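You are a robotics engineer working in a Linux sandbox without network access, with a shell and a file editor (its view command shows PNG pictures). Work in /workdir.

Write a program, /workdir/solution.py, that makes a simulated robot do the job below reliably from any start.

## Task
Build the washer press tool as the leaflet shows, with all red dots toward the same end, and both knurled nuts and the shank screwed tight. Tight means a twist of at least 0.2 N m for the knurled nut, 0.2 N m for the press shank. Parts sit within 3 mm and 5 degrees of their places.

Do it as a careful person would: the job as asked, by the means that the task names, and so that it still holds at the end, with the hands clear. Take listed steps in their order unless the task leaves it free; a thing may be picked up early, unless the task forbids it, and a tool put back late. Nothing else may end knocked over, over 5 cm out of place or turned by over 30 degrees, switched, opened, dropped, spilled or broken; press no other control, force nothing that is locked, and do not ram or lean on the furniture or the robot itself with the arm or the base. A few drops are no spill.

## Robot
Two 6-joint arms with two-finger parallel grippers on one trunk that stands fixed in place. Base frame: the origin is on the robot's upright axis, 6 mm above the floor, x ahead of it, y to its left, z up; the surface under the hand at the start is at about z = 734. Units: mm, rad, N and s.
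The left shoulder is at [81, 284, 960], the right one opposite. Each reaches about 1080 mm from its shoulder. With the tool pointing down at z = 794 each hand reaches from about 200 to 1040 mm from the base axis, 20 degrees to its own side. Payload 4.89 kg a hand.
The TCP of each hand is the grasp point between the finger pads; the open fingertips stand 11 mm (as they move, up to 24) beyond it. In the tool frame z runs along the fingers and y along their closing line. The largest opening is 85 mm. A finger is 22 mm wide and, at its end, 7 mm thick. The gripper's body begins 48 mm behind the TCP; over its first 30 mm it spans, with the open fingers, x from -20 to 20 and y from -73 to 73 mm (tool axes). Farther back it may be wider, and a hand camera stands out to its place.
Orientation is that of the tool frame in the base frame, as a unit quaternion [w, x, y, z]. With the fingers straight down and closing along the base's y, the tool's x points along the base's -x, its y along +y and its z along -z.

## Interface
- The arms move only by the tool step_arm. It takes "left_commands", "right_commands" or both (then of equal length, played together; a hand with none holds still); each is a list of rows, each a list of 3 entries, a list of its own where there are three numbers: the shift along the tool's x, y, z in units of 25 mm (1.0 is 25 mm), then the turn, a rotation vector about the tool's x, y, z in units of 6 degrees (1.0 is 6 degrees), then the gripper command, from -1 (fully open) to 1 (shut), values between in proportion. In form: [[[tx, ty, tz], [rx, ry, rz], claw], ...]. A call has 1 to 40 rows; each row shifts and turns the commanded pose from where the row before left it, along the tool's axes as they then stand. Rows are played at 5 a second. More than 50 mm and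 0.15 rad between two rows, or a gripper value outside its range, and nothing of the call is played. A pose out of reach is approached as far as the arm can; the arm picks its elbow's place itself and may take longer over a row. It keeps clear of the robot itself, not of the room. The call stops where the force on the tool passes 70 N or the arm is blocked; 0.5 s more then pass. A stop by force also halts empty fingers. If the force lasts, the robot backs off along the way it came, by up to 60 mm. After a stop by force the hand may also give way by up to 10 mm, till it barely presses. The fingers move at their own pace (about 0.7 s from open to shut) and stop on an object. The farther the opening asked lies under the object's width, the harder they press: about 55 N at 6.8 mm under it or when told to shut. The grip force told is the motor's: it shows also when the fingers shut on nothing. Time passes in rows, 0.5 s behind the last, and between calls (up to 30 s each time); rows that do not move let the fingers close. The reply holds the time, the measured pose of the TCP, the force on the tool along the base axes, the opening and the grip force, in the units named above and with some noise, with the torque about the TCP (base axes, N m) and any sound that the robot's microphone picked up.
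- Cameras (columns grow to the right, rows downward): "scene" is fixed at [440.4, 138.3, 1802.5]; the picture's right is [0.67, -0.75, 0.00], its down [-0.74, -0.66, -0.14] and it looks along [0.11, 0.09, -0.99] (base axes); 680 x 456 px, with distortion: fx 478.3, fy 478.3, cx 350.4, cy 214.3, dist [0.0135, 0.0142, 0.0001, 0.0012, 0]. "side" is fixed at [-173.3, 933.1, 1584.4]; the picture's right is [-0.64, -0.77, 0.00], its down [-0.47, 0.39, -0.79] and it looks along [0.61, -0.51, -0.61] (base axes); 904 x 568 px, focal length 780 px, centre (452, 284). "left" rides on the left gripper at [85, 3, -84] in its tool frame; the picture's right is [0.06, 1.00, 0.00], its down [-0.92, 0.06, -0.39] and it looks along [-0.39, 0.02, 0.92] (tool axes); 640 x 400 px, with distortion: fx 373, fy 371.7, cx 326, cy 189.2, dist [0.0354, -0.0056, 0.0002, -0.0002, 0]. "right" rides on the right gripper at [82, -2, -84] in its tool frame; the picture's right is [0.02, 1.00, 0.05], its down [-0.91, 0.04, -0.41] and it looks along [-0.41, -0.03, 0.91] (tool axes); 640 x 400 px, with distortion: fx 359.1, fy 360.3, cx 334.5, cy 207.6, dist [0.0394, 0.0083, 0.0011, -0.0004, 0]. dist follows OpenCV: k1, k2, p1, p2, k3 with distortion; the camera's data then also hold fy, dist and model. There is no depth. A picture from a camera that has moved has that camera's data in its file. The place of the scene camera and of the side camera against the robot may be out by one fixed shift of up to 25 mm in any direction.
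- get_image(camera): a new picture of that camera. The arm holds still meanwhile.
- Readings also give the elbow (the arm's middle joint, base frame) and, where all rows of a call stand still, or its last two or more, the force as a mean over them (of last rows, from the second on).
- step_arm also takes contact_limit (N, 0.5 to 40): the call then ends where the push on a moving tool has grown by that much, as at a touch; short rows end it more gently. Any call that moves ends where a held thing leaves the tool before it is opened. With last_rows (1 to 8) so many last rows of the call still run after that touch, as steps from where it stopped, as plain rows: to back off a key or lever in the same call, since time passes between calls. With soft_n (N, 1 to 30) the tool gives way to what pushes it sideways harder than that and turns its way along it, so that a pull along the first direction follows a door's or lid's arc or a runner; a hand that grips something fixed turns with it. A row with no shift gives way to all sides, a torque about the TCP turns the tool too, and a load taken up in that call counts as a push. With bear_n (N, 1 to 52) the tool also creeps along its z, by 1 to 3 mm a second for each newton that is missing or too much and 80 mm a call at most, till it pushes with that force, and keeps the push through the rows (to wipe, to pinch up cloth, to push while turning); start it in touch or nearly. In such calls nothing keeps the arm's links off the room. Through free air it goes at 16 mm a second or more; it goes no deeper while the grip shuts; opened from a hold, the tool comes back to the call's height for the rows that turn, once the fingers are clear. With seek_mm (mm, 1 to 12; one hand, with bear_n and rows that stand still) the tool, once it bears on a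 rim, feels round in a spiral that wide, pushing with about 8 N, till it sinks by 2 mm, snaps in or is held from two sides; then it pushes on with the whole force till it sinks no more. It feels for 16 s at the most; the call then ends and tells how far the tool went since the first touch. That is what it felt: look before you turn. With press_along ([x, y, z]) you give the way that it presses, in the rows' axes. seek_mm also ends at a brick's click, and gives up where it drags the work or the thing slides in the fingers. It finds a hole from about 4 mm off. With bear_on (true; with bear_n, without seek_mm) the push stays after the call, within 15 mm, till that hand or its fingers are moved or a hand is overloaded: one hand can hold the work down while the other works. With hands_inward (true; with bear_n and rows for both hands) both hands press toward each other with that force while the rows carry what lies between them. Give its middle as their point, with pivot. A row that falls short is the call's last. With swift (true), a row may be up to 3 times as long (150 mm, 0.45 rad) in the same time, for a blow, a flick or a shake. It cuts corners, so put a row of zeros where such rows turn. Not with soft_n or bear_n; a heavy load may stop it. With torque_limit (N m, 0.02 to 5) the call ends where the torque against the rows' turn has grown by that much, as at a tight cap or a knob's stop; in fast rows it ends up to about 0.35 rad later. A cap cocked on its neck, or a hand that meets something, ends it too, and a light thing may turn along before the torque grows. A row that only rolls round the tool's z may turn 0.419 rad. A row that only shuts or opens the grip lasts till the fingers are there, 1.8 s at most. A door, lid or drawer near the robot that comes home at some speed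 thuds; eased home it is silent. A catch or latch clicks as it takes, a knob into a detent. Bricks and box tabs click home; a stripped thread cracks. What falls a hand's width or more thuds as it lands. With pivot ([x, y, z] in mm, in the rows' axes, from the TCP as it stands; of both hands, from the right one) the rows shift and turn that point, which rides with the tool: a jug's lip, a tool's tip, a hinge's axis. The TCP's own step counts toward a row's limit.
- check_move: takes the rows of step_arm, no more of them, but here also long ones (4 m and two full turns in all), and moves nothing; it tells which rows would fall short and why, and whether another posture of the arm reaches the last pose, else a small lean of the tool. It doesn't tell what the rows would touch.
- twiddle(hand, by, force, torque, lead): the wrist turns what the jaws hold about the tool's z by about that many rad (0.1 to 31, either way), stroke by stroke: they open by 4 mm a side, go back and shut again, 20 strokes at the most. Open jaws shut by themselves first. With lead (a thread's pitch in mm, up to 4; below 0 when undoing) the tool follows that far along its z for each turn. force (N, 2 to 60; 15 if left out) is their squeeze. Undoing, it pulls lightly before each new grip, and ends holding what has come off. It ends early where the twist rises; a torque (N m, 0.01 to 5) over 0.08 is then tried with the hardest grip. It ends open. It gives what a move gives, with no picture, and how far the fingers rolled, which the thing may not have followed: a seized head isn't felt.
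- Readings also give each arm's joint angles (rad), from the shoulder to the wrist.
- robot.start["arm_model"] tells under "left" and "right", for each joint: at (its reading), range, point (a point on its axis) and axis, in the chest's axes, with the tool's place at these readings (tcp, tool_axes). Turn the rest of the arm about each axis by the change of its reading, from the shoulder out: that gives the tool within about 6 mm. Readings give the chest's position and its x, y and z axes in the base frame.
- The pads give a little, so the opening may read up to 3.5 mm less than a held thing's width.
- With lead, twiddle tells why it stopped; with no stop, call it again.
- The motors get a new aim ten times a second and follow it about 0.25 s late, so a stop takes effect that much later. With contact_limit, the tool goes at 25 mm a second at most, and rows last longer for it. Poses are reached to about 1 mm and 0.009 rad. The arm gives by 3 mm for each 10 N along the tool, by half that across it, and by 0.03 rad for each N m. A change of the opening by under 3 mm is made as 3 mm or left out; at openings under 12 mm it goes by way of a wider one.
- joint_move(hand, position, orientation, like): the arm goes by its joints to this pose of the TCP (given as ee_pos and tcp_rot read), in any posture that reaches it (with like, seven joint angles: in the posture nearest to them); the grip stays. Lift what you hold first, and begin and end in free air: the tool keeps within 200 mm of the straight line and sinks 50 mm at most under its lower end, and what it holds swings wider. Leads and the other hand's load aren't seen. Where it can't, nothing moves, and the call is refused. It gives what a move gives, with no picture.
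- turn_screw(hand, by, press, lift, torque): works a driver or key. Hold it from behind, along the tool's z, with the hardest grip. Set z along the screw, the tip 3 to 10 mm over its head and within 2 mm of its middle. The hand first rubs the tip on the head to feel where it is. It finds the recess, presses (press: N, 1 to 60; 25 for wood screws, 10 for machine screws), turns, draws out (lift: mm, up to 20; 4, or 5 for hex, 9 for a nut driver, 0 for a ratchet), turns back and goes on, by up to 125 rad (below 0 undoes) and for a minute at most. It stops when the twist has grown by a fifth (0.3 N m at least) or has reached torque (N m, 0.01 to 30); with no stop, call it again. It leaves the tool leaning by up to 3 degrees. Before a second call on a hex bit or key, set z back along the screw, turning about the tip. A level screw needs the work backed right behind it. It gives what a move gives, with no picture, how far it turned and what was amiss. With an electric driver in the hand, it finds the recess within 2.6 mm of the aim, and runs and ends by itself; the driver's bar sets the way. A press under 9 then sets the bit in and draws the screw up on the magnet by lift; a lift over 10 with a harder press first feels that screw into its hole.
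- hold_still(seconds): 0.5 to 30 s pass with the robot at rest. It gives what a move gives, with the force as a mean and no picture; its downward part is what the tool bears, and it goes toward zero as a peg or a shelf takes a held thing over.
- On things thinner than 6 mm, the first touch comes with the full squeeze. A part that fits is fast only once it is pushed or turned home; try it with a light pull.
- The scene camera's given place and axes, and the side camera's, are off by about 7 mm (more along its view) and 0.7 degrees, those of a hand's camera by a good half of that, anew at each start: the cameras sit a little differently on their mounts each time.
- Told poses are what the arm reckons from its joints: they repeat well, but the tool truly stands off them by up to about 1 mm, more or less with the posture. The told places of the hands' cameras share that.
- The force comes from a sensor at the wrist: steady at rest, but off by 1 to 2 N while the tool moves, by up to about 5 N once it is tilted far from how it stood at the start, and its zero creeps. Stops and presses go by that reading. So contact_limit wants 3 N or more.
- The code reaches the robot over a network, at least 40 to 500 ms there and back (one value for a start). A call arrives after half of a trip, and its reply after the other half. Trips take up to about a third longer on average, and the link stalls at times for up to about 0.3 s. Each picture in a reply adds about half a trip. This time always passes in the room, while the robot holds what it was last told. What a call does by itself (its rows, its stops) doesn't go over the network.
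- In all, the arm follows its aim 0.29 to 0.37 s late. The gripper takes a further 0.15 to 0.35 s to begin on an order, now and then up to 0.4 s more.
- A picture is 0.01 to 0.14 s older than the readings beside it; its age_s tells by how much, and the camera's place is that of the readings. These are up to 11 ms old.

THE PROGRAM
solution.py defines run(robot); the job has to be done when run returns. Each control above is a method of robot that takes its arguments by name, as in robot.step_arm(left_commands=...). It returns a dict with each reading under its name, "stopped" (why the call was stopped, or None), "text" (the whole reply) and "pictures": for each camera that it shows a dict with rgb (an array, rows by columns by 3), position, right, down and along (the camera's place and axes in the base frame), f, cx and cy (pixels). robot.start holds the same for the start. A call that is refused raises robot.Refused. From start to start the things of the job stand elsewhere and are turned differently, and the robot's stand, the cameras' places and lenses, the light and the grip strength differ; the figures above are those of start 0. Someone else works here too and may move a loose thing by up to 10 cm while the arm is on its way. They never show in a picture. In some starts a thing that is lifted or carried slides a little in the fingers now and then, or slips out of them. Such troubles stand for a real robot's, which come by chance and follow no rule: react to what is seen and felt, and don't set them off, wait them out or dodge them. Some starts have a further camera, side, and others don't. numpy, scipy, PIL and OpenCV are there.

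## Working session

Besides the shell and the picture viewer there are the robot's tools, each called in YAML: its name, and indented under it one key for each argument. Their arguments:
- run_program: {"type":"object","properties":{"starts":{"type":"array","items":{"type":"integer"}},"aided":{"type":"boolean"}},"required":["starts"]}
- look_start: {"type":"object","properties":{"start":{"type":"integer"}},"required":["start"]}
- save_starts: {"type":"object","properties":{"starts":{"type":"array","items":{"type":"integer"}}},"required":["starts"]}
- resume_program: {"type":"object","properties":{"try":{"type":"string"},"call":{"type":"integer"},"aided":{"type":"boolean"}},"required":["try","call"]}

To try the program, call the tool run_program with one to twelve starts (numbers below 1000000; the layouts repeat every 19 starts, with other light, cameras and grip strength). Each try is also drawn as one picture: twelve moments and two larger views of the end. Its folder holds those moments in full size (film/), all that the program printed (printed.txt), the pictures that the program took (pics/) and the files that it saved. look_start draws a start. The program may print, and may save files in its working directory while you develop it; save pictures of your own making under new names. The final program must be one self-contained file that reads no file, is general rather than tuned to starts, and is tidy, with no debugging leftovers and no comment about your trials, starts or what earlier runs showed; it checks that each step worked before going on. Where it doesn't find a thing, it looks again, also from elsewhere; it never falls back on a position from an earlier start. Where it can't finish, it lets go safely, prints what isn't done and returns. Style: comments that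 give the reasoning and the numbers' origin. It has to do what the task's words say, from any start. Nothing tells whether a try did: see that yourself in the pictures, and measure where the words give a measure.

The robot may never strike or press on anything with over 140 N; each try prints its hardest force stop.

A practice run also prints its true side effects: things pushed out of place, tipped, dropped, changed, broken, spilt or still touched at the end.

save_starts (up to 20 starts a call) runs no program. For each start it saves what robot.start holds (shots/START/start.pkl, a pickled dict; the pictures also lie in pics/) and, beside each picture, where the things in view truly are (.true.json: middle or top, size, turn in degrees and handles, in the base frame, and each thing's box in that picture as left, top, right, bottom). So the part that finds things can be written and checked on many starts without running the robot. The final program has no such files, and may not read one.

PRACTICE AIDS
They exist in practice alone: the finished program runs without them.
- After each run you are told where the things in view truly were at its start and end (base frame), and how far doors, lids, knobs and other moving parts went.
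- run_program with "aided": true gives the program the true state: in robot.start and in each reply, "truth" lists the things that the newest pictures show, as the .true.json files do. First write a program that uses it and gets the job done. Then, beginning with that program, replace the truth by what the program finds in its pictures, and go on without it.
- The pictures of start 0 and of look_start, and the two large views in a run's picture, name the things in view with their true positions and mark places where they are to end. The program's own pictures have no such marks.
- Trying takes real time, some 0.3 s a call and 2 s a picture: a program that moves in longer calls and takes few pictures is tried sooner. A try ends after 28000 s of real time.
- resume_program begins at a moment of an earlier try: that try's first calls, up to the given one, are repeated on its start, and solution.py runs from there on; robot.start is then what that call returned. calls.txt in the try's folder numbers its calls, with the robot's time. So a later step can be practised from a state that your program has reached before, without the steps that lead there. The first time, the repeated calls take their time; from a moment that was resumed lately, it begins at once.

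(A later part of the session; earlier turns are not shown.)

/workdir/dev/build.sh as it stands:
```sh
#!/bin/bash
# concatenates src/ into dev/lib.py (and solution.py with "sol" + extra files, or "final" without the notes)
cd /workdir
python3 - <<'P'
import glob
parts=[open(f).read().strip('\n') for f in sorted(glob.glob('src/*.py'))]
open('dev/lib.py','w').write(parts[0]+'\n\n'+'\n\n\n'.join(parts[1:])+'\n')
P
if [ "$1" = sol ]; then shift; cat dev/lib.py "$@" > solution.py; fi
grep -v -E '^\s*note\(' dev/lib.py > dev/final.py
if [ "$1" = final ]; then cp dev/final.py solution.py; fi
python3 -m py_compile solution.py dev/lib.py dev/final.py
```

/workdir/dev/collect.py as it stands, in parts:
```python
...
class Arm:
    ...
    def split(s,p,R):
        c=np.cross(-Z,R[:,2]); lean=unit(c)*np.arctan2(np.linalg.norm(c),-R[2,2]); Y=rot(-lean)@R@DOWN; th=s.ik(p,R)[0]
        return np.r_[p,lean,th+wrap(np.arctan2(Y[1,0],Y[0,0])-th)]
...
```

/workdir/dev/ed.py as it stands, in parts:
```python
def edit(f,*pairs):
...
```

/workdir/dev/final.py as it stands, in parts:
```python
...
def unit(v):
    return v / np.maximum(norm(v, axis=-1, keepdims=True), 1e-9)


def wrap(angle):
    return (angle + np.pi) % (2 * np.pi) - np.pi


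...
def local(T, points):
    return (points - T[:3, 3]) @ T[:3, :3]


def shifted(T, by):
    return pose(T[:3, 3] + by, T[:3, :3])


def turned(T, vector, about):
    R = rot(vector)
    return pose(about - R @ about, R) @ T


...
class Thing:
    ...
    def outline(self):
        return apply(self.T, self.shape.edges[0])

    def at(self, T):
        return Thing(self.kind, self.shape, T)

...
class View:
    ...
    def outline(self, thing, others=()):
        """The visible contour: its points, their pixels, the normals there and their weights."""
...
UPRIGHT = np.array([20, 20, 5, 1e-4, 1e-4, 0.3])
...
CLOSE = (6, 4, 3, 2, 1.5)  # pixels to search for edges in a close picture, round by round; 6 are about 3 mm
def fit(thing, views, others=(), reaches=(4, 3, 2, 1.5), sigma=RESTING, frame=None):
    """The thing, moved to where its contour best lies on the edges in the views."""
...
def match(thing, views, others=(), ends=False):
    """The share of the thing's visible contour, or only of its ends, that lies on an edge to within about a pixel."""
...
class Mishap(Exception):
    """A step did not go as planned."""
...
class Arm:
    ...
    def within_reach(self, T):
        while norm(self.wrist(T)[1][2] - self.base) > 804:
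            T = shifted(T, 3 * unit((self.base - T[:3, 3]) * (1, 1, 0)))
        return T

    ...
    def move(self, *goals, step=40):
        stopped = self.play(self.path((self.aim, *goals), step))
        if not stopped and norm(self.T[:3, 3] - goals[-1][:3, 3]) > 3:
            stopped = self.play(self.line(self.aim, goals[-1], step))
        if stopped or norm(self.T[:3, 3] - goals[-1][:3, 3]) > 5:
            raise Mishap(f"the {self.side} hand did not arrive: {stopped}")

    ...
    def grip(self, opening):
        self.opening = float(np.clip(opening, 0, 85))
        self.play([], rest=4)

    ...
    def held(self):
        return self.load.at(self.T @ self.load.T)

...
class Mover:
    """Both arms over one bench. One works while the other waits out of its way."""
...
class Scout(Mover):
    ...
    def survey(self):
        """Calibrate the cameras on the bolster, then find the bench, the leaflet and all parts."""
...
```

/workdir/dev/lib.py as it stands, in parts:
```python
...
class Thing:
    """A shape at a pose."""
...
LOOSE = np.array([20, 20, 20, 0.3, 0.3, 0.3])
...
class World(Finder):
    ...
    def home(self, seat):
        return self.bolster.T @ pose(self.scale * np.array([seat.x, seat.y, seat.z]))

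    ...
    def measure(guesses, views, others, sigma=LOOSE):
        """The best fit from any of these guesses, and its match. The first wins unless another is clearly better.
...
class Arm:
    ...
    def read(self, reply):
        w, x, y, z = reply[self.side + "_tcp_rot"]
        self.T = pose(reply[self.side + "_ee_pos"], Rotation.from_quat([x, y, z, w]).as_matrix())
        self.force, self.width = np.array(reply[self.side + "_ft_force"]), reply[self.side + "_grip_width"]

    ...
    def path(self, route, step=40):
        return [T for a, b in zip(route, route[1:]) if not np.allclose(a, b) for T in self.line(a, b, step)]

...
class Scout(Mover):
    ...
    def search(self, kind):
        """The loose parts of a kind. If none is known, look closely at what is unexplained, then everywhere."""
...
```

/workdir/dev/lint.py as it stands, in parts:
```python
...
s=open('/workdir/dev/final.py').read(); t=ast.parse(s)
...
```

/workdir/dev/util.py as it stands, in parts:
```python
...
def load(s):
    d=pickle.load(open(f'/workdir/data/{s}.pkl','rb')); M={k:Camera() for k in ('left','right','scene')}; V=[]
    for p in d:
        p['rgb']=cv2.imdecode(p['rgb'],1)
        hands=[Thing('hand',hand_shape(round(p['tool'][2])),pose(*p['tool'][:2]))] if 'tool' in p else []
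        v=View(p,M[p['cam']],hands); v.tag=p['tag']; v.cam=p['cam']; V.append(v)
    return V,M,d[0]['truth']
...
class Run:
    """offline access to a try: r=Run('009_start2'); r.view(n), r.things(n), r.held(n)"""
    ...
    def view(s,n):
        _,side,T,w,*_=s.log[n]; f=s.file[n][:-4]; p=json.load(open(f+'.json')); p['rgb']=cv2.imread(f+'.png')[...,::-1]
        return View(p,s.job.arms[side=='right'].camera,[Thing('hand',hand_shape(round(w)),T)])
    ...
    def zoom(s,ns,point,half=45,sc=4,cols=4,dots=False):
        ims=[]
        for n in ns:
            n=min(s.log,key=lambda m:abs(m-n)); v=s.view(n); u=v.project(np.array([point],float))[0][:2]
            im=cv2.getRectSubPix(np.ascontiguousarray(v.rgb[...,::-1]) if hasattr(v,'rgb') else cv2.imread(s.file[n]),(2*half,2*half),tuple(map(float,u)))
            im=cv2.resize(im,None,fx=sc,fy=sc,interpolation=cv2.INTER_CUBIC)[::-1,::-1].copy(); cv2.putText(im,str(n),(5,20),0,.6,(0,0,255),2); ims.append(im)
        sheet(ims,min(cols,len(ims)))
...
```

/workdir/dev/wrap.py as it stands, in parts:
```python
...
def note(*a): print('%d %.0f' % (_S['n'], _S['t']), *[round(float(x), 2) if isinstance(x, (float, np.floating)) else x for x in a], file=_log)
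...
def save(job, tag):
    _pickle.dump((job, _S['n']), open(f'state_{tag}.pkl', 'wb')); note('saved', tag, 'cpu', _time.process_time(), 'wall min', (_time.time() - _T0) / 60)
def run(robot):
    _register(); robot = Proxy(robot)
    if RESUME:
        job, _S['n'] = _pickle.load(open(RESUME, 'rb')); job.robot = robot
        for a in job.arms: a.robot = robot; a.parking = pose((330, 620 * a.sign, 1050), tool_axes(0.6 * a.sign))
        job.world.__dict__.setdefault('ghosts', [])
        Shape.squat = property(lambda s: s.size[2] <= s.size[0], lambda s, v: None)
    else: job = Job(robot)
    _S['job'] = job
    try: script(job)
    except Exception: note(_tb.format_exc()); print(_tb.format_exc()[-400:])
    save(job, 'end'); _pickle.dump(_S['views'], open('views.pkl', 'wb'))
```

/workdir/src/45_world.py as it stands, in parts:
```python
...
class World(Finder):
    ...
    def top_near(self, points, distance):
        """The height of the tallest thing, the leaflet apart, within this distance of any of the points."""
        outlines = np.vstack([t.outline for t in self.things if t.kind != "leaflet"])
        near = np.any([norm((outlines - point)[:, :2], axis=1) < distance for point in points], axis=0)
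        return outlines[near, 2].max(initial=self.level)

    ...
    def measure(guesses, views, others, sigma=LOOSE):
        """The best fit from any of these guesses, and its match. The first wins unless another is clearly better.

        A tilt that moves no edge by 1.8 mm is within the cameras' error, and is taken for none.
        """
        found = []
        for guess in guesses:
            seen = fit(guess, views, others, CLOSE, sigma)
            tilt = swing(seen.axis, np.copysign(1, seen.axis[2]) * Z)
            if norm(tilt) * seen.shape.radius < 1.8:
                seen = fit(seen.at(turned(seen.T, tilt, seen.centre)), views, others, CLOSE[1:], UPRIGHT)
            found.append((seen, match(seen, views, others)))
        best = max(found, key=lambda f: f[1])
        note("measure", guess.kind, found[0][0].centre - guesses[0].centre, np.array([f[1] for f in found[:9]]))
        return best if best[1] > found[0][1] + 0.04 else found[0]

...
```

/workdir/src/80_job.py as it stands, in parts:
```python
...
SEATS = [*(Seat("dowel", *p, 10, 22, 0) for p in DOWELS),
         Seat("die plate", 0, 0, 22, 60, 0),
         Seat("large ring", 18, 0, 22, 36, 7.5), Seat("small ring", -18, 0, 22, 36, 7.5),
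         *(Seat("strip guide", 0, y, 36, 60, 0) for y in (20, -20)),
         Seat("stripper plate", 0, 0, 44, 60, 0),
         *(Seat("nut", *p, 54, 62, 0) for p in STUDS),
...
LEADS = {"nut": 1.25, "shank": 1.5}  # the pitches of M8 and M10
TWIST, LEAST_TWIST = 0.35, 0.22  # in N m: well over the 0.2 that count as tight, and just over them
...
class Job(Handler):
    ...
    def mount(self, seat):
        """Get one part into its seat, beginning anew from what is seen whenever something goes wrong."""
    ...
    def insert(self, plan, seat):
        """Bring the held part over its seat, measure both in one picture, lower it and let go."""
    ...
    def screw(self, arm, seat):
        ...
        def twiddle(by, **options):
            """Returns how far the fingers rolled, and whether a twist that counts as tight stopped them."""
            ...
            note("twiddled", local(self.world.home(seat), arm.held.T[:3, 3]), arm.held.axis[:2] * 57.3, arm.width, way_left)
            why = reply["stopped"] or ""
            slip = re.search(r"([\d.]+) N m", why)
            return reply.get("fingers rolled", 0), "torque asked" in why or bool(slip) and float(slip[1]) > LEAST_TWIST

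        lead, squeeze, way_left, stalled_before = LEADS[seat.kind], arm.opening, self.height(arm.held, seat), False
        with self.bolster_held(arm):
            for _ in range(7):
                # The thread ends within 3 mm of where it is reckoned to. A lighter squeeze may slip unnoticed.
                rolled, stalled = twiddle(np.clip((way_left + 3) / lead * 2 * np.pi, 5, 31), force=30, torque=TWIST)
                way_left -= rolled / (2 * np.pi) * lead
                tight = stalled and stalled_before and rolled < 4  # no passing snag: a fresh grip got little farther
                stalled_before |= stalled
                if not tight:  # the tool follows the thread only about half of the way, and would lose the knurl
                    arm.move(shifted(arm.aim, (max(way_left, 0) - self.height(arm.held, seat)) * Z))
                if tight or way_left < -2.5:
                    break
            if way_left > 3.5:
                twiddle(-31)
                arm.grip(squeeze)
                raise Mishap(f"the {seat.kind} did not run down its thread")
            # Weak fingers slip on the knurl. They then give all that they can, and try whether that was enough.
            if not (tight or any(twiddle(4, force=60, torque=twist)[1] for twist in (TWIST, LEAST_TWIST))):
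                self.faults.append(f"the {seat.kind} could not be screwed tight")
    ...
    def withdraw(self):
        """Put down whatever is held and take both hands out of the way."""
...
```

```bash
cd /workdir && cat > dev/e.py <<'E'
from ed import edit
edit('src/45_world.py',
'''            if norm(tilt) * seen.shape.radius < 1.8:
                seen = fit(seen.at(turned(seen.T, tilt, seen.centre)), views, others, CLOSE[1:], UPRIGHT)
''','''            if norm(tilt) * seen.shape.radius < 4:
                level = fit(seen.at(turned(seen.T, tilt, seen.centre)), views, others, CLOSE[1:], UPRIGHT)
                if norm(tilt) * seen.shape.radius < 1.8 or match(level, views, others) > match(seen, views, others):
                    seen = level
''')
edit('src/80_job.py',
'''                # The thread ends within 3 mm of where it is reckoned to. A lighter squeeze may slip unnoticed.
                rolled, stalled = twiddle(np.clip((way_left + 3) / lead * 2 * np.pi, 5, 31), force=30, torque=TWIST)
''','''                # The thread ends within 3 mm of where it is reckoned to. A lighter squeeze may slip unnoticed.
                rolled, stalled = twiddle(np.clip((way_left + 3.2) / lead * 2 * np.pi, 5, 31), force=30, torque=TWIST)
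''','way_left < -2.5:','way_left < -3:')
edit('dev/wrap.py',"        job.world.__dict__.setdefault('ghosts', [])\n","        job.__dict__.setdefault('dropped', None)\n")
E
cd dev && python3 e.py; cd ..; cat > dev/y.py <<'E'
RESUME=None
CAP=3300; WALL=50
def script(job):
    rng=np.random.default_rng(int(abs(job.robot.start['left_ee_pos'][2]*1000+job.robot.start['pictures']['left']['f']*100)))
    job.survey(); save(job,'s'); todo={}
    travel=Mover.travel; insert=Job.insert
    def insert2(s,plan,seat): todo['now']=todo.pop(seat,None); return insert(s,plan,seat)
    def travel2(s,arm,goal):
        mode=todo.pop('now',None)
        if not mode: return travel(s,arm,goal)
        if mode=='near':
            goal=shifted(goal,unit((arm.T-goal)[:3,3]*(1,1,0))*rng.uniform(15,110))
            low=arm.load.at(goal@arm.load.T).outline[:,2].min(); goal=arm.within_reach(shifted(goal,max(0,s.world.top_near([goal[:3,3]],200)+20-low)*Z))
        travel(s,arm,goal); o=arm.opening; note('FORCED',mode,arm.load.kind,local(s.world.bolster.T,arm.held.centre))
        arm.grip(arm.width+5); arm.move(arm.within_reach(shifted(arm.aim,15*Z))); arm.grip(o); raise Mishap('forced: slipped out')
    Job.insert=insert2; Mover.travel=travel2
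    for n,seat in enumerate(SEATS):
        if seat.kind in LEADS: continue
        p=.55 if not job.world.shapes[seat.kind].round else .25
        if rng.random()<p: todo[seat]=rng.choice(['seat','near'])
        try: job.mount(seat); save(job,n)
        except Mishap as e:
            note('GAVE UP',e); print('gave up',e)
            if not job.world.shapes[seat.kind].round or seat.kind in('pillar','spring'): break
    job.withdraw()
E
dev/build.sh sol dev/wrap.py dev/y.py; python3 dev/lint.py; awk 'length>120' dev/final.py
```

```text
unused run
undefined set()
```

run_program:
  starts: [96,97,98,99,101,103,106,107,109,110]
  aided: true

```text
start 96: the program ran to its end; ended at 2338 s after 945 calls; force stops 0; side effects: none; picture: runs/031_start96/film.png
truly, at the start (base frame, mm): press tool bolster middle [802.0, 0.0, 776.0], turned -72.0 degrees; die plate middle [798.0, 336.0, 771.0], turned -54.0 degrees; stripper plate middle [749.0, 234.0, 769.0], turned -120.0 degrees; punch plate middle [878.0, 259.0, 778.0], turned -105.0 degrees; backing plate middle [728.0, 419.0, 765.0], turned 105.0 degrees; locating dowel middle [682.0, -235.0, 781.0], turned -103.0 degrees; small die ring middle [630.0, -64.0, 752.0], turned -152.0 degrees; strip guide middle [689.0, 274.0, 768.0], turned -120.0 degrees; guide pillar middle [906.0, -247.0, 814.0], turned 33.0 degrees; urethane spring middle [783.0, -217.0, 788.0], turned 148.0 degrees; small punch middle [839.0, -413.0, 789.0], turned 93.0 degrees; locating dowel middle [684.0, -288.0, 781.0], turned -178.0 degrees; large die ring middle [941.0, -235.0, 764.0], turned 173.0 degrees; strip guide middle [645.0, 300.0, 768.0], turned -120.0 degrees; guide pillar middle [891.0, -296.0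, 814.0], turned -37.0 degrees; urethane spring middle [819.0, -319.0, 788.0], turned 8.0 degrees
truly, at the end (base frame, mm): press tool bolster middle [802.0, 0.0, 776.0], turned -72.0 degrees; die plate middle [802.0, -1.0, 774.0], turned -72.0 degrees; stripper plate middle [802.0, 0.0, 795.0], turned -72.0 degrees; punch plate middle [938.0, 115.0, 762.0], turned -46.0 degrees; backing plate middle [727.0, 419.0, 765.0], turned 105.0 degrees; locating dowel middle [772.0, 26.0, 779.0], turned -86.0 degrees; small die ring middle [796.0, 17.0, 774.0], turned -35.0 degrees; strip guide middle [783.0, -7.0, 786.0], turned -72.0 degrees; guide pillar middle [782.0, 62.0, 805.0], turned 71.0 degrees; urethane spring middle [782.0, 63.0, 798.0], turned 166.0 degrees; small punch middle [839.0, -413.0, 789.0], turned 93.0 degrees; locating dowel middle [833.0, -26.0, 779.0], turned -160.0 degrees; large die ring middle [808.0, -18.0, 774.0], turned -172.0 degrees; strip guide middle [822.0, 6.0, 786.0], turned -72.0 degrees; guide pillar middle [823.0, -63.0, 805.0], turned -20.0 degrees; urethane spring middle [823.0, -63.0, 798.0], turned 26.0 degrees
k
    return View(self.robot.get_image(camera=self.side)["pictures"][self.side], self.camera, [self.hand])
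                ~~~~~~~~~~~~~~~~~~~~^^^^^^^^^^^^^^^^^^
  File "solution.py", line 2185, in call
    if _S['t'] > CAP or _time.time() - _T0 > 60 * WALL: raise RuntimeError('time cap')
                                                        ^^^^^^^^^^^^^^^^^^^^^^^^^^^^^^
RuntimeError: time cap

start 97: the program ran to its end; ended at 1526 s after 744 calls; force stops 0; side effects: press spring0 is still touched; picture: runs/031_start97/film.png
truly, at the start (base frame, mm): press tool bolster middle [737.0, -49.0, 773.0], turned -77.0 degrees; die plate middle [699.0, 277.0, 768.0], turned -94.0 degrees; stripper plate middle [692.0, 167.0, 766.0], turned -94.0 degrees; punch plate middle [867.0, 244.0, 770.0], turned 118.0 degrees; backing plate middle [562.0, 13.0, 749.0], turned -21.0 degrees; locating dowel middle [585.0, -246.0, 777.0], turned -110.0 degrees; small die ring middle [539.0, -378.0, 748.0], turned -177.0 degrees; strip guide middle [620.0, 177.0, 765.0], turned -94.0 degrees; guide pillar middle [819.0, -285.0, 810.0], turned -46.0 degrees; urethane spring middle [619.0, -432.0, 784.0], turned -166.0 degrees; small punch middle [729.0, -446.0, 785.0], turned 20.0 degrees; locating dowel middle [592.0, -286.0, 777.0], turned -80.0 degrees; large die ring middle [781.0, -440.0, 761.0], turned -40.0 degrees; strip guide middle [569.0, 180.0, 765.0], turned -94.0 degrees; guide pillar middle [794.0, -363.0, 810.0], turned 83.0 degrees; urethane spring middle [722.0, -335.0, 784.0], turned -30.0 degrees
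truly, at the end (base frame, mm): press tool bolster middle [736.0, -48.0, 773.0], turned -77.0 degrees; die plate middle [736.0, -48.0, 771.0], turned -77.0 degrees; stripper plate middle [736.0, -48.0, 792.0], turned -77.0 degrees; punch plate middle [867.0, 244.0, 770.0], turned 118.0 degrees; backing plate middle [562.0, 13.0, 749.0], turned -21.0 degrees; locating dowel middle [708.0, -19.0, 775.0], turned -97.0 degrees; small die ring middle [731.0, -30.0, 771.0], turned -152.0 degrees; strip guide middle [716.0, -52.0, 782.0], turned -77.0 degrees; guide pillar middle [751.0, -112.0, 802.0], turned -32.0 degrees; urethane spring middle [751.0, -112.0, 856.0], turned -122.0 degrees; small punch middle [729.0, -446.0, 785.0], turned 20.0 degrees; locating dowel middle [764.0, -76.0, 775.0], turned -68.0 degrees; large die ring middle [740.0, -66.0, 771.0], turned -133.0 degrees; strip guide middle [756.0, -43.0, 782.0], turned -77.0 degrees; guide pillar middle [721.0, 17.0, 802.0], turned 100.0 degrees; urethane spring middle [751.0, -112.0, 795.0], turned -42.0 degrees
^^^^^^^^^^^^^^^^^^^^^^^^^^^^^^^^^^^^^^^^^^
  File "solution.py", line 1193, in play
    reply = self.robot.step_arm(**{self.side + "_commands": rows}, **options)
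  File "solution.py", line 2185, in call
    if _S['t'] > CAP or _time.time() - _T0 > 60 * WALL: raise RuntimeError('time cap')
                                                        ^^^^^^^^^^^^^^^^^^^^^^^^^^^^^^
RuntimeError: time cap

start 98: the program ran to its end; ended at 1340 s after 614 calls; force stops 0; side effects: none; picture: runs/031_start98/film.png
truly, at the start (base frame, mm): press tool bolster middle [691.0, 71.0, 761.0], turned -87.0 degrees; die plate middle [593.0, 350.0, 758.0], turned -84.0 degrees; stripper plate middle [604.0, 239.0, 756.0], turned -84.0 degrees; punch plate middle [720.0, 310.0, 764.0], turned 116.0 degrees; backing plate middle [541.0, 448.0, 739.0], turned 7.0 degrees; locating dowel middle [587.0, -205.0, 765.0], turned 171.0 degrees; small die ring middle [856.0, -128.0, 738.0], turned 123.0 degrees; strip guide middle [535.0, 237.0, 755.0], turned -84.0 degrees; guide pillar middle [755.0, -185.0, 796.0], turned -145.0 degrees; urethane spring middle [818.0, -75.0, 761.0], turned -78.0 degrees; small punch middle [759.0, -314.0, 773.0], turned -125.0 degrees; locating dowel middle [575.0, -261.0, 765.0], turned 145.0 degrees; large die ring middle [881.0, -275.0, 738.0], turned -12.0 degrees; strip guide middle [485.0, 233.0, 755.0], turned -84.0 degrees; guide pillar middle [805.0, -228.0, 796.0], turned 162.0 degrees; urethane spring middle [730.0, -236.0, 772.0], turned 169.0 degrees
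truly, at the end (base frame, mm): press tool bolster middle [689.0, 70.0, 761.0], turned -88.0 degrees; die plate middle [689.0, 70.0, 760.0], turned -88.0 degrees; stripper plate middle [604.0, 239.0, 756.0], turned -84.0 degrees; punch plate middle [720.0, 310.0, 764.0], turned 116.0 degrees; backing plate middle [541.0, 448.0, 739.0], turned 7.0 degrees; locating dowel middle [668.0, 101.0, 764.0], turned -78.0 degrees; small die ring middle [688.0, 87.0, 760.0], turned -28.0 degrees; strip guide middle [709.0, 71.0, 770.0], turned -88.0 degrees; guide pillar middle [755.0, -185.0, 796.0], turned -145.0 degrees; urethane spring middle [818.0, -75.0, 761.0], turned -78.0 degrees; small punch middle [759.0, -314.0, 773.0], turned -125.0 degrees; locating dowel middle [710.0, 39.0, 764.0], turned 167.0 degrees; large die ring middle [690.0, 52.0, 760.0], turned -12.0 degrees; strip guide middle [623.0, 133.0, 735.0], turned -91.0 degrees; guide pillar middle [805.0, -228.0, 796.0], turned 162.0 degrees; urethane spring middle [730.0, -236.0, 772.0], turned 169.0 degrees
gave up the fingers can't get at the strip guide

start 99: the program ran to its end; ended at 1227 s after 480 calls; force stops 0; side effects: none; picture: runs/031_start99/film.png
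truly, at the start (base frame, mm): press tool bolster middle [740.0, 65.0, 762.0], turned -57.0 degrees; die plate middle [711.0, 316.0, 757.0], turned -109.0 degrees; stripper plate middle [701.0, 422.0, 755.0], turned 169.0 degrees; punch plate middle [594.0, 536.0, 753.0], turned 177.0 degrees; backing plate middle [567.0, 131.0, 739.0], turned 93.0 degrees; locating dowel middle [645.0, -128.0, 767.0], turned 127.0 degrees; small die ring middle [918.0, -82.0, 738.0], turned 88.0 degrees; strip guide middle [625.0, 316.0, 754.0], turned -86.0 degrees; guide pillar middle [823.0, -110.0, 800.0], turned 60.0 degrees; urethane spring middle [939.0, -214.0, 761.0], turned -34.0 degrees; small punch middle [795.0, -257.0, 775.0], turned 78.0 degrees; locating dowel middle [622.0, -199.0, 767.0], turned 91.0 degrees; large die ring middle [592.0, -34.0, 738.0], turned -169.0 degrees; strip guide middle [574.0, 312.0, 754.0], turned -86.0 degrees; guide pillar middle [860.0, -167.0, 800.0], turned -87.0 degrees; urethane spring middle [791.0, -197.0, 774.0], turned -62.0 degrees
truly, at the end (base frame, mm): press tool bolster middle [740.0, 65.0, 762.0], turned -57.0 degrees; die plate middle [740.0, 65.0, 760.0], turned -57.0 degrees; stripper plate middle [701.0, 422.0, 755.0], turned 169.0 degrees; punch plate middle [594.0, 536.0, 753.0], turned 177.0 degrees; backing plate middle [567.0, 131.0, 739.0], turned 93.0 degrees; locating dowel middle [704.0, 82.0, 765.0], turned 140.0 degrees; small die ring middle [918.0, -82.0, 738.0], turned 88.0 degrees; strip guide middle [625.0, 316.0, 754.0], turned -86.0 degrees; guide pillar middle [823.0, -110.0, 800.0], turned 60.0 degrees; urethane spring middle [939.0, -214.0, 761.0], turned -34.0 degrees; small punch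 middle [795.0, -257.0, 775.0], turned 78.0 degrees; locating dowel middle [775.0, 47.0, 765.0], turned 114.0 degrees; large die ring middle [592.0, -34.0, 738.0], turned -169.0 degrees; strip guide middle [574.0, 312.0, 754.0], turned -86.0 degrees; guide pillar middle [860.0, -167.0, 800.0], turned -87.0 degrees; urethane spring middle [791.0, -197.0, 774.0], turned -62.0 degrees
gave up no die plate is in sight

start 101: the program ran to its end; ended at 1581 s after 814 calls; force stops 0; side effects: none; picture: runs/031_start101/film.png
truly, at the start (base frame, mm): press tool bolster middle [694.0, -106.0, 771.0], turned -77.0 degrees; die plate middle [738.0, 210.0, 766.0], turned -12.0 degrees; stripper plate middle [738.0, 97.0, 764.0], turned -94.0 degrees; punch plate middle [872.0, 75.0, 770.0], turned 87.0 degrees; backing plate middle [634.0, 222.0, 759.0], turned -117.0 degrees; locating dowel middle [540.0, -273.0, 775.0], turned 40.0 degrees; small die ring middle [634.0, -321.0, 759.0], turned -26.0 degrees; strip guide middle [668.0, 108.0, 763.0], turned -119.0 degrees; guide pillar middle [725.0, -354.0, 808.0], turned -12.0 degrees; urethane spring middle [778.0, -447.0, 770.0], turned 75.0 degrees; small punch middle [609.0, -500.0, 784.0], turned 136.0 degrees; locating dowel middle [498.0, -332.0, 775.0], turned 179.0 degrees; large die ring middle [534.0, -243.0, 746.0], turned 151.0 degrees; strip guide middle [619.0, 111.0, 763.0], turned -94.0 degrees; guide pillar middle [710.0, -416.0, 808.0], turned 147.0 degrees; urethane spring middle [634.0, -385.0, 783.0], turned 141.0 degrees
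truly, at the end (base frame, mm): press tool bolster middle [694.0, -106.0, 771.0], turned -77.0 degrees; die plate middle [694.0, -106.0, 769.0], turned -77.0 degrees; stripper plate middle [694.0, -106.0, 790.0], turned -77.0 degrees; punch plate middle [695.0, -106.0, 846.0], turned -77.0 degrees; backing plate middle [695.0, -106.0, 851.0], turned -77.0 degrees; locating dowel middle [722.0, -135.0, 773.0], turned 54.0 degrees; small die ring middle [690.0, -88.0, 769.0], turned -60.0 degrees; strip guide middle [715.0, -102.0, 780.0], turned -77.0 degrees; guide pillar middle [680.0, -42.0, 800.0], turned 37.0 degrees; urethane spring middle [679.0, -42.0, 793.0], turned 108.0 degrees; small punch middle [690.0, -88.0, 819.0], turned -100.0 degrees; locating dowel middle [666.0, -78.0, 773.0], turned -158.0 degrees; large die ring middle [698.0, -124.0, 769.0], turned 90.0 degrees; strip guide middle [674.0, -111.0, 780.0], turned -77.0 degrees; guide pillar middle [709.0, -170.0, 800.0], turned 170.0 degrees; urethane spring middle [709.0, -170.0, 793.0], turned 162.0 degrees

start 103: the program ran to its end; ended at 1663 s after 762 calls; force stops 0; side effects: none; picture: runs/031_start103/film.png
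truly, at the start (base frame, mm): press tool bolster middle [885.0, 30.0, 778.0], turned -85.0 degrees; die plate middle [852.0, 413.0, 774.0], turned -85.0 degrees; stripper plate middle [877.0, 290.0, 772.0], turned -100.0 degrees; punch plate middle [971.0, 434.0, 781.0], turned 171.0 degrees; backing plate middle [700.0, 149.0, 754.0], turned -149.0 degrees; locating dowel middle [720.0, -184.0, 782.0], turned 44.0 degrees; small die ring middle [935.0, -380.0, 753.0], turned -4.0 degrees; strip guide middle [790.0, 294.0, 771.0], turned -85.0 degrees; guide pillar middle [918.0, -170.0, 815.0], turned 47.0 degrees; urethane spring middle [742.0, -73.0, 777.0], turned 152.0 degrees; small punch middle [860.0, -296.0, 790.0], turned -95.0 degrees; locating dowel middle [728.0, -236.0, 782.0], turned 37.0 degrees; large die ring middle [698.0, -236.0, 766.0], turned 95.0 degrees; strip guide middle [738.0, 290.0, 771.0], turned -85.0 degrees; guide pillar middle [913.0, -206.0, 815.0], turned -123.0 degrees; urethane spring middle [841.0, -227.0, 789.0], turned 93.0 degrees
truly, at the end (base frame, mm): press tool bolster middle [849.0, 44.0, 778.0], turned -88.0 degrees; die plate middle [849.0, 44.0, 776.0], turned -88.0 degrees; stripper plate middle [877.0, 290.0, 772.0], turned -100.0 degrees; punch plate middle [971.0, 434.0, 781.0], turned 171.0 degrees; backing plate middle [700.0, 149.0, 754.0], turned -149.0 degrees; locating dowel middle [870.0, 10.0, 780.0], turned 55.0 degrees; small die ring middle [848.0, 62.0, 776.0], turned 10.0 degrees; strip guide middle [870.0, 45.0, 787.0], turned -88.0 degrees; guide pillar middle [797.0, -468.0, 803.0], turned -13.0 degrees; urethane spring middle [742.0, -73.0, 777.0], turned 152.0 degrees; small punch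 middle [860.0, -296.0, 790.0], turned -95.0 degrees; locating dowel middle [827.0, 77.0, 780.0], turned 69.0 degrees; large die ring middle [849.0, 25.0, 776.0], turned -97.0 degrees; strip guide middle [829.0, 63.0, 804.0], turned 90.0 degrees; guide pillar middle [1036.0, -39.0, 803.0], turned -108.0 degrees; urethane spring middle [841.0, -227.0, 789.0], turned 93.0 degrees
gave up no strip guide is in sight

start 106: the program ran to its end; ended at 1328 s after 606 calls; force stops 0; side effects: none; picture: runs/031_start106/film.png
truly, at the start (base frame, mm): press tool bolster middle [662.0, -76.0, 781.0], turned -106.0 degrees; die plate middle [667.0, 223.0, 775.0], turned -105.0 degrees; stripper plate middle [640.0, 119.0, 773.0], turned -105.0 degrees; punch plate middle [820.0, 195.0, 777.0], turned -95.0 degrees; backing plate middle [535.0, -22.0, 758.0], turned 24.0 degrees; locating dowel middle [479.0, -364.0, 786.0], turned -142.0 degrees; small die ring middle [686.0, -263.0, 757.0], turned -57.0 degrees; strip guide middle [574.0, 130.0, 772.0], turned 90.0 degrees; guide pillar middle [704.0, -357.0, 819.0], turned 100.0 degrees; urethane spring middle [837.0, -42.0, 780.0], turned 129.0 degrees; small punch middle [612.0, -518.0, 794.0], turned -113.0 degrees; locating dowel middle [465.0, -397.0, 786.0], turned 107.0 degrees; large die ring middle [811.0, -512.0, 757.0], turned 99.0 degrees; strip guide middle [529.0, 137.0, 772.0], turned -90.0 degrees; guide pillar middle [706.0, -421.0, 819.0], turned -65.0 degrees; urethane spring middle [657.0, -412.0, 793.0], turned -91.0 degrees
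truly, at the end (base frame, mm): press tool bolster middle [662.0, -76.0, 781.0], turned -106.0 degrees; die plate middle [662.0, -77.0, 779.0], turned -106.0 degrees; stripper plate middle [640.0, 119.0, 773.0], turned -105.0 degrees; punch plate middle [820.0, 195.0, 777.0], turned -95.0 degrees; backing plate middle [535.0, -22.0, 758.0], turned 24.0 degrees; locating dowel middle [673.0, -115.0, 783.0], turned -118.0 degrees; small die ring middle [751.0, -6.0, 756.0], turned 158.0 degrees; strip guide middle [628.0, -30.0, 776.0], turned 74.0 degrees; guide pillar middle [704.0, -357.0, 819.0], turned 100.0 degrees; urethane spring middle [837.0, -42.0, 780.0], turned 129.0 degrees; small punch middle [612.0, -518.0, 794.0], turned -113.0 degrees; locating dowel middle [651.0, -38.0, 783.0], turned 152.0 degrees; large die ring middle [656.0, -95.0, 789.0], turned 112.0 degrees; strip guide middle [682.0, -82.0, 791.0], turned -106.0 degrees; guide pillar middle [706.0, -421.0, 819.0], turned -65.0 degrees; urethane spring middle [657.0, -412.0, 793.0], turned -91.0 degrees
gave up the fingers can't get at the small ring
gave up the fingers can't get at the strip guide

start 107: the program ran to its end; ended at 2035 s after 832 calls; force stops 0; side effects: press die is still touched; picture: runs/031_start107/film.png
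truly, at the start (base frame, mm): press tool bolster middle [712.0, 147.0, 765.0], turned -70.0 degrees; die plate middle [696.0, 478.0, 763.0], turned -82.0 degrees; stripper plate middle [711.0, 362.0, 762.0], turned -82.0 degrees; punch plate middle [869.0, 493.0, 763.0], turned -107.0 degrees; backing plate middle [571.0, 216.0, 744.0], turned 31.0 degrees; locating dowel middle [619.0, -66.0, 769.0], turned -111.0 degrees; small die ring middle [566.0, -34.0, 743.0], turned -178.0 degrees; strip guide middle [640.0, 358.0, 761.0], turned -82.0 degrees; guide pillar middle [789.0, -40.0, 799.0], turned 104.0 degrees; urethane spring middle [625.0, -310.0, 764.0], turned 111.0 degrees; small punch middle [773.0, -217.0, 777.0], turned 99.0 degrees; locating dowel middle [634.0, -138.0, 769.0], turned -135.0 degrees; large die ring middle [607.0, 126.0, 743.0], turned 82.0 degrees; strip guide middle [589.0, 351.0, 761.0], turned -82.0 degrees; guide pillar middle [807.0, -90.0, 799.0], turned -19.0 degrees; urethane spring middle [761.0, -125.0, 776.0], turned 106.0 degrees
truly, at the end (base frame, mm): press tool bolster middle [707.0, 148.0, 765.0], turned -71.0 degrees; die plate middle [707.0, 148.0, 769.0], turned -71.0 degrees; stripper plate middle [711.0, 362.0, 762.0], turned -82.0 degrees; punch plate middle [869.0, 493.0, 763.0], turned -107.0 degrees; backing plate middle [571.0, 216.0, 744.0], turned 31.0 degrees; locating dowel middle [752.0, 117.0, 760.0], turned 89.0 degrees; small die ring middle [566.0, -34.0, 743.0], turned -178.0 degrees; strip guide middle [640.0, 358.0, 761.0], turned -82.0 degrees; guide pillar middle [789.0, -40.0, 799.0], turned 104.0 degrees; urethane spring middle [625.0, -310.0, 764.0], turned 111.0 degrees; small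 punch middle [773.0, -217.0, 777.0], turned 99.0 degrees; locating dowel middle [634.0, -138.0, 769.0], turned -135.0 degrees; large die ring middle [607.0, 126.0, 743.0], turned 82.0 degrees; strip guide middle [589.0, 351.0, 761.0], turned -82.0 degrees; guide pillar middle [807.0, -90.0, 799.0], turned -19.0 degrees; urethane spring middle [761.0, -125.0, 776.0], turned 106.0 degrees
gave up the fingers can't get at the dowel
gave up the fingers can't get at the dowel
^^^^^^^^^^^^^^^^^^^^^^^^^^^^^^^^^^^^^^^^^^
  File "solution.py", line 1193, in play
    reply = self.robot.step_arm(**{self.side + "_commands": rows}, **options)
  File "solution.py", line 2185, in call
    if _S['t'] > CAP or _time.time() - _T0 > 60 * WALL: raise RuntimeError('time cap')
                                                        ^^^^^^^^^^^^^^^^^^^^^^^^^^^^^^
RuntimeError: time cap

start 109: the program ran to its end; ended at 2424 s after 1040 calls; force stops 0; side effects: press dowel0 on the floor; press punch0 is still touched; picture: runs/031_start109/film.png
truly, at the start (base frame, mm): press tool bolster middle [755.0, 135.0, 763.0], turned -81.0 degrees; die plate middle [700.0, 469.0, 758.0], turned -21.0 degrees; stripper plate middle [759.0, 367.0, 756.0], turned 161.0 degrees; punch plate middle [870.0, 186.0, 753.0], turned -88.0 degrees; backing plate middle [577.0, 500.0, 746.0], turned 168.0 degrees; locating dowel middle [650.0, -92.0, 767.0], turned 154.0 degrees; small die ring middle [635.0, -166.0, 751.0], turned 87.0 degrees; strip guide middle [685.0, 335.0, 755.0], turned -61.0 degrees; guide pillar middle [864.0, -73.0, 800.0], turned -11.0 degrees; urethane spring middle [625.0, -26.0, 762.0], turned -167.0 degrees; small punch middle [793.0,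 -229.0, 775.0], turned -98.0 degrees; locating dowel middle [659.0, -172.0, 767.0], turned 179.0 degrees; large die ring middle [844.0, -330.0, 738.0], turned 1.0 degrees; strip guide middle [640.0, 310.0, 755.0], turned -61.0 degrees; guide pillar middle [848.0, -169.0, 800.0], turned -38.0 degrees; urethane spring middle [771.0, -153.0, 774.0], turned 25.0 degrees
truly, at the end (base frame, mm): press tool bolster middle [755.0, 135.0, 763.0], turned -81.0 degrees; die plate middle [755.0, 135.0, 761.0], turned -81.0 degrees; stripper plate middle [755.0, 136.0, 782.0], turned -81.0 degrees; punch plate middle [755.0, 135.0, 838.0], turned -81.0 degrees; backing plate middle [577.0, 500.0, 746.0], turned 168.0 degrees; locating dowel middle [190.0, -159.0, -5.0], turned 177.0 degrees; small die ring middle [752.0, 153.0, 761.0], turned 133.0 degrees; strip guide middle [735.0, 132.0, 772.0], turned -81.0 degrees; guide pillar middle [745.0, 201.0, 792.0], turned 10.0 degrees; urethane spring middle [765.0, 69.0, 785.0], turned -158.0 degrees; small punch middle [753.0, 151.0, 866.0], turned -141.0 degrees; locating dowel middle [781.0, 105.0, 765.0], turned -151.0 degrees; large die ring middle [758.0, 117.0, 761.0], turned 11.0 degrees; strip guide middle [775.0, 138.0, 772.0], turned -81.0 degrees; guide pillar middle [765.0, 70.0, 792.0], turned -20.0 degrees; urethane spring middle [745.0, 200.0, 785.0], turned 44.0 degrees
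gave up no dowel is in sight
^^^^^^^^^^^^^^^^^^^^^^^^^^^^^^^^^^^^^^^^^^
  File "solution.py", line 1193, in play
    reply = self.robot.step_arm(**{self.side + "_commands": rows}, **options)
  File "solution.py", line 2185, in call
    if _S['t'] > CAP or _time.time() - _T0 > 60 * WALL: raise RuntimeError('time cap')
                                                        ^^^^^^^^^^^^^^^^^^^^^^^^^^^^^^
RuntimeError: time cap

start 110: the program ran to its end; ended at 1271 s after 646 calls; force stops 0; side effects: none; picture: runs/031_start110/film.png
truly, at the start (base frame, mm): press tool bolster middle [716.0, -28.0, 765.0], turned -89.0 degrees; die plate middle [772.0, 203.0, 763.0], turned 32.0 degrees; stripper plate middle [724.0, 322.0, 761.0], turned 46.0 degrees; punch plate middle [911.0, 241.0, 756.0], turned 100.0 degrees; backing plate middle [612.0, 343.0, 755.0], turned 109.0 degrees; locating dowel middle [547.0, -240.0, 769.0], turned -117.0 degrees; small die ring middle [462.0, -305.0, 742.0], turned 15.0 degrees; strip guide middle [694.0, 201.0, 760.0], turned -82.0 degrees; guide pillar middle [748.0, -279.0, 800.0], turned 41.0 degrees; urethane spring middle [750.0, -220.0, 764.0], turned 128.0 degrees; small punch middle [632.0, -415.0, 776.0], turned -110.0 degrees; locating dowel middle [532.0, -294.0, 769.0], turned -10.0 degrees; large die ring middle [499.0, -128.0, 742.0], turned -78.0 degrees; strip guide middle [646.0, 195.0, 760.0], turned -82.0 degrees; guide pillar middle [725.0, -353.0, 800.0], turned 112.0 degrees; urethane spring middle [675.0, -343.0, 775.0], turned 179.0 degrees
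truly, at the end (base frame, mm): press tool bolster middle [715.0, -29.0, 765.0], turned -90.0 degrees; die plate middle [714.0, -29.0, 763.0], turned -90.0 degrees; stripper plate middle [724.0, 322.0, 761.0], turned 46.0 degrees; punch plate middle [911.0, 241.0, 756.0], turned 100.0 degrees; backing plate middle [612.0, 343.0, 755.0], turned 109.0 degrees; locating dowel middle [695.0, 3.0, 767.0], turned -97.0 degrees; small die ring middle [714.0, -12.0, 763.0], turned 83.0 degrees; strip guide middle [674.0, -23.0, 763.0], turned -91.0 degrees; guide pillar middle [748.0, -279.0, 800.0], turned 41.0 degrees; urethane spring middle [750.0, -220.0, 764.0], turned 128.0 degrees; small punch middle [632.0, -415.0, 776.0], turned -110.0 degrees; locating dowel middle [734.0, -61.0, 767.0], turned 29.0 degrees; large die ring middle [714.0, -47.0, 773.0], turned -99.0 degrees; strip guide middle [734.0, -29.0, 774.0], turned -90.0 degrees; guide pillar middle [725.0, -353.0, 800.0], turned 112.0 degrees; urethane spring middle [675.0, -343.0, 775.0], turned 179.0 degrees
gave up the fingers can't get at the strip guide
```

```bash
cd /workdir; cat > dev/fd.py <<'E'
import glob,re,sys
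for d in sorted(glob.glob('/workdir/runs/%s_*'%sys.argv[1])):
    L=open(d+'/log.txt').read().split('\n'); print(d.split('_')[-1])
    for i,l in enumerate(L):
        if 'FORCED' in l:
            out=[]
            for x in L[i+2:]:
                if 'MISHAP' in x: out.append(x.split()[0]+':'+' '.join(w for w in x.split()[3:] if w not in('the','its','is'))[:28])
                if 'saved' in x or 'GAVE' in x or 'Traceback' in x: break
            print('  ',l.split()[0],re.sub(r'\.\d+| +(?= )','',l.split('FORCED')[1]),'OK' if 'saved' in x else 'FAIL',len(out),out[:3])
E
python3 dev/fd.py 031
```

```text
start101
   210  near die plate [-18. 6 87] OK 0 []
   349  seat strip guide [ -0 -20 85] OK 2 ['375:fingers met something beside', '399:fingers closed to 0 mm, whic']
   505  near stripper plate [-79 36 86] OK 0 []
   663  seat punch plate [ -0 0 159] OK 0 []
   719  seat large punch [ 19 0 154] OK 0 []
start103
   265  near large ring [ 42 -15 153] OK 0 []
   442  near strip guide [-86 -22 87] OK 0 []
   499  near strip guide [-22 -20 87] FAIL 11 ['663:no strip guide in sight', '761:no strip guide in sight', '761:no strip guide in sight']
start106
   212  seat large ring [18 0 62] OK 0 []
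   244  near small ring [12 13 90] FAIL 11 ["265:fingers can't get at small r", "278:fingers can't get at small r", "290:fingers can't get at small r"]
   411  near strip guide [-57 -50 86] OK 0 []
   469  near strip guide [-35 -44 87] FAIL 11 ["485:fingers can't get at strip g", "497:fingers can't get at strip g", "509:fingers can't get at strip g"]
start107
   120  seat dowel [30 18 61 ] FAIL 11 ["136:fingers can't get at dowel", "148:fingers can't get at dowel", "160:fingers can't get at dowel"]
   450  near die plate [-32 10 83] FAIL 2 ['581:die plate did not go into se', '700:die plate did not go into se']
start109
   117  near dowel [ 57 -0 168 ] OK 0 []
   589  seat strip guide [ 0 20 85] OK 0 []
   716  seat strip guide [ 0 -21 85] OK 0 []
   818  near pillar [-12 10 194] OK 0 []
   981  near small punch [ 27 -1 180] FAIL 0 []
start110
   118  near dowel [ 89 -33 160] OK 0 []
   281  seat large ring [16 -0 61] OK 0 []
   330  near small ring [ 28 -39 83] OK 0 []
   385  seat strip guide [-0 19 81] OK 3 ['411:fingers met something beside', '434:fingers met something beside', '455:fingers met something beside']
   508  near strip guide [-28 -20 81] FAIL 11 ["524:fingers can't get at strip g", "537:fingers can't get at strip g", "549:fingers can't get at strip g"]
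start96
   187  seat die plate [ 0 -0 87] OK 0 []
   264  near small ring [-15 -19 139] OK 0 []
   322  near strip guide [-15 16 137] OK 0 []
   375  near strip guide [-17 -21 138] OK 0 []
   635  near punch plate [-45 31 157] FAIL 3 ['702:fingers closed to 45 mm, whi', '736:punch plate no longer where ', '894:no punch plate in sight']
start97
   233  near large ring [ 68 -5 153] OK 0 []
   322  seat strip guide [ 0 20 85] OK 0 []
   535  seat pillar [-65 0 98] OK 0 []
   569  seat spring [ 66 -0 168] FAIL 9 ['616:right hand did not arrive: s', '628:right hand did not arrive: s', '652:right hand did not arrive: s']
start98
   120  near dowel [111 -25 162] OK 0 []
   298  seat die plate [-0 0 84] OK 0 []
   363  seat small ring [-17 0 62] OK 0 []
   432  near strip guide [-62 -59 81] OK 0 []
start99
   187  seat die plate [-0 -0 89] FAIL 11 ['212:die plate has moved', '217:die plate no longer where it', '382:no die plate in sight']
```

```bash
cd /workdir/runs && f(){ awk -v a=$2 -v b=$3 '$1>=a && $1<=b' 031_start$1/log.txt | grep -v -E "bolster \[|load" | sed -E 's/ +/ /g' | cut -c1-150; echo; }; f 99 188 217; f 106 213 232; f 97 570 600; f 101 350 378 | grep -v measure; f 96 636 736 | grep -E "punch plate|MISHAP|gripped"
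```

```text
190 371 MISHAP forced: slipped out
203 393 found die plate [ 611.58 -158.11 774.13] [-0.97 -0.23 0.02] 0.38
203 393 searched near [739.03 65.35 835.47] missing []
207 431 measure die plate [ 1.52 -1.41 -5.06] [0.43]
207 431 take die plate left cost 7.91 at [ 613.09 -159.52 770.74] tilt 87.5 lean 30.37
212 439 last look [ 0.2 -0.28 0.01] 0.1
212 439 MISHAP the die plate has moved
217 455 measure die plate [ 0.45 -0.83 -2.55] [0.32]
217 455 MISHAP the die plate is no longer where it was

215 406 MISHAP forced: slipped out
228 426 measure backing plate [-0.09 -0.12 0.72] [0.78]
228 426 measure nut [-0.09 -0.04 0.28] [0.79 0.52 0.79 0.52 0.37 0.41 0.4 0.4 0.42]
228 426 measure large punch [-0.03 0.07 -0.38] [0.69 0.38]
228 426 searched near [657. -94.52 826.52] missing ['large ring']
232 440 measure large ring [-1.95 -0.58 0.92] [0.44 0.42 0.42 0.42 0.42 0.36]
232 440 SEATED large ring [-1.95 -0.58 0.92] [ 0. 0. -0.03] 0.44
232 440 saved 3 cpu 85.08 wall min 9.03

572 1127 MISHAP forced: slipped out
585 1148 found spring [578.16 144.66 781.64] [0.06 0.82 0.57] 0.06
585 1148 searched near [ 753.48 -113.51 924.01] missing []
589 1169 measure spring [ 0.09 -0.18 0.35] [0.68]
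589 1169 take spring right cost 1.91 at [ 619.25 -432.64 783.32] tilt 0.0 lean 0.0
592 1173 last look [ 0.03 -0.09 -0.18] 0.6
594 1178 gripped -0.12 [0.2 0.4 0.3]

352 639 MISHAP forced: slipped out
365 664 found strip guide [ 678.76 -103.84 794.22] [0.97 0.23 0.03] 0.24
365 664 searched near [ 674.5 -109.42 840.63] missing []
369 680 take strip guide right cost 8.11 at [ 679.17 -103.59 789.91] tilt 87.73 lean 26.64
374 687 last look [-0.01 0. 0.03] 0.37
375 689 MISHAP the fingers met something beside the strip guide

638 1344 MISHAP forced: slipped out
651 1366 searched near [817.58 52.81 917.73] missing ['punch plate']
659 1411 close look [857.58 155.81 743.92] ['punch plate']
667 1448 close look [700.08 281.81 756.31] ['punch plate']
675 1490 close look [893.58 191.81 743.92] ['punch plate']
683 1531 close look [943.08 92.81 743.92] ['punch plate']
691 1563 found punch plate [929.04 117.25 757.06] [ 0.15 0.14 -0.98] 0.16
695 1589 measure punch plate [ 0.17 0.13 -0.2 ] [0.39]
695 1589 take punch plate left cost 8.15 at [929.21 117.38 756.85] tilt 167.92 lean 32.12
702 1602 gripped -6.42 [-0.3 1. 4. ]
702 1602 MISHAP the fingers closed to 45 mm, which is not the punch plate's width
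716 1627 searched near [929.21 117.38 756.85] missing ['punch plate']
724 1675 close look [771.21 224.88 756.31] ['punch plate']
732 1704 found punch plate [959.56 173.35 861.08] [ 0.75 -0.03 0.67] 0.18
736 1720 measure punch plate [ 0.52 -0.95 0.94] [0.09]
736 1720 MISHAP the punch plate is no longer where it was
```

```bash
cd /workdir && cat > dev/t17.py <<'E'
from util import *
import lib,time,re,collections
lib.note=lambda *a:0
full=collections.defaultdict(list); empty=collections.defaultdict(list)
for d in sorted(glob.glob('/workdir/runs/030_*'))[:9]:
    name=os.path.basename(d); L=open(d+'/log.txt').read().split('\n')
    for i,l in enumerate(L):
        m=re.search(r' saved (\d+) ',l)
        if m and 'SEATED' in L[i-1]:
            k=int(m[1]); full[SEATS[k].kind].append(float(L[i-1].split()[-1]))
            if k==18: continue
            r=Run(name,k); W=r.W; n=int(l.split()[0]); V=[r.view(j) for j in [j for j in sorted(r.log) if j<=n][-2:]]
            s=SEATS[k+1]; t=Thing(s.kind,W.shapes[s.kind],W.home(s))
            seen,q=W.measure([t],V,W.things,UPRIGHT if t.shape.round else LOOSE); empty[s.kind].append(q if norm(seen.centre-t.centre)<3 else -q)
for k in full: print(k,'full %.2f %.2f'%(min(full[k]),np.median(full[k])),'empty',np.sort(empty[k])[-3:], 'far',-min(empty[k]).round(2))
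r=Run('031_start106',3); r.zoom([230,232],r.W.home(SEATS[3])[:3,3]+20*Z,50,3); a=cv2.imread('a.jpg')
r=Run('031_start96',13); r.zoom([693,695],(938,115,762),150,1); b=cv2.imread('a.jpg')
r=Run('031_start103',5); r.zoom([505,509,513,519],(829,63,804),100,1.5); c=cv2.imread('a.jpg')
cv2.imwrite('a.jpg',np.vstack([np.hstack([a,b]),c]))
E
cd dev && OMP_NUM_THREADS=1 timeout 550 python3 t17.py
```

```text
dowel full 0.49 0.55 empty [0.16 0.2  0.21] far 0.17
die plate full 0.68 0.77 empty [0.14 0.15 0.16] far 0.16
large ring full 0.59 0.66 empty [0.46 0.46 0.47] far -0.38
small ring full 0.59 0.62 empty [0.49 0.52 0.55] far -0.34
strip guide full 0.65 0.77 empty [0.22 0.24 0.26] far 0.49
stripper plate full 0.75 0.81 empty [0.38 0.38 0.39] far -0.32
nut full 0.57 0.61 empty [0.19 0.19 0.2 ] far 0.18
pillar full 0.53 0.57 empty [0.08 0.1  0.11] far 0.13
spring full 0.66 0.70 empty [0.15 0.15 0.16] far 0.14
punch plate full 0.69 0.75 empty [0.17 0.17 0.19] far 0.18
large punch full 0.57 0.59 empty [0.18 0.19 0.2 ] far 0.22
small punch full 0.48 0.56 empty [0.15 0.15 0.16] far -0.11
backing plate full 0.59 0.75 empty [0.17 0.19 0.19] far 0.26
shank full 0.48 0.55 empty [0.15 0.15 0.18] far -0.09
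```

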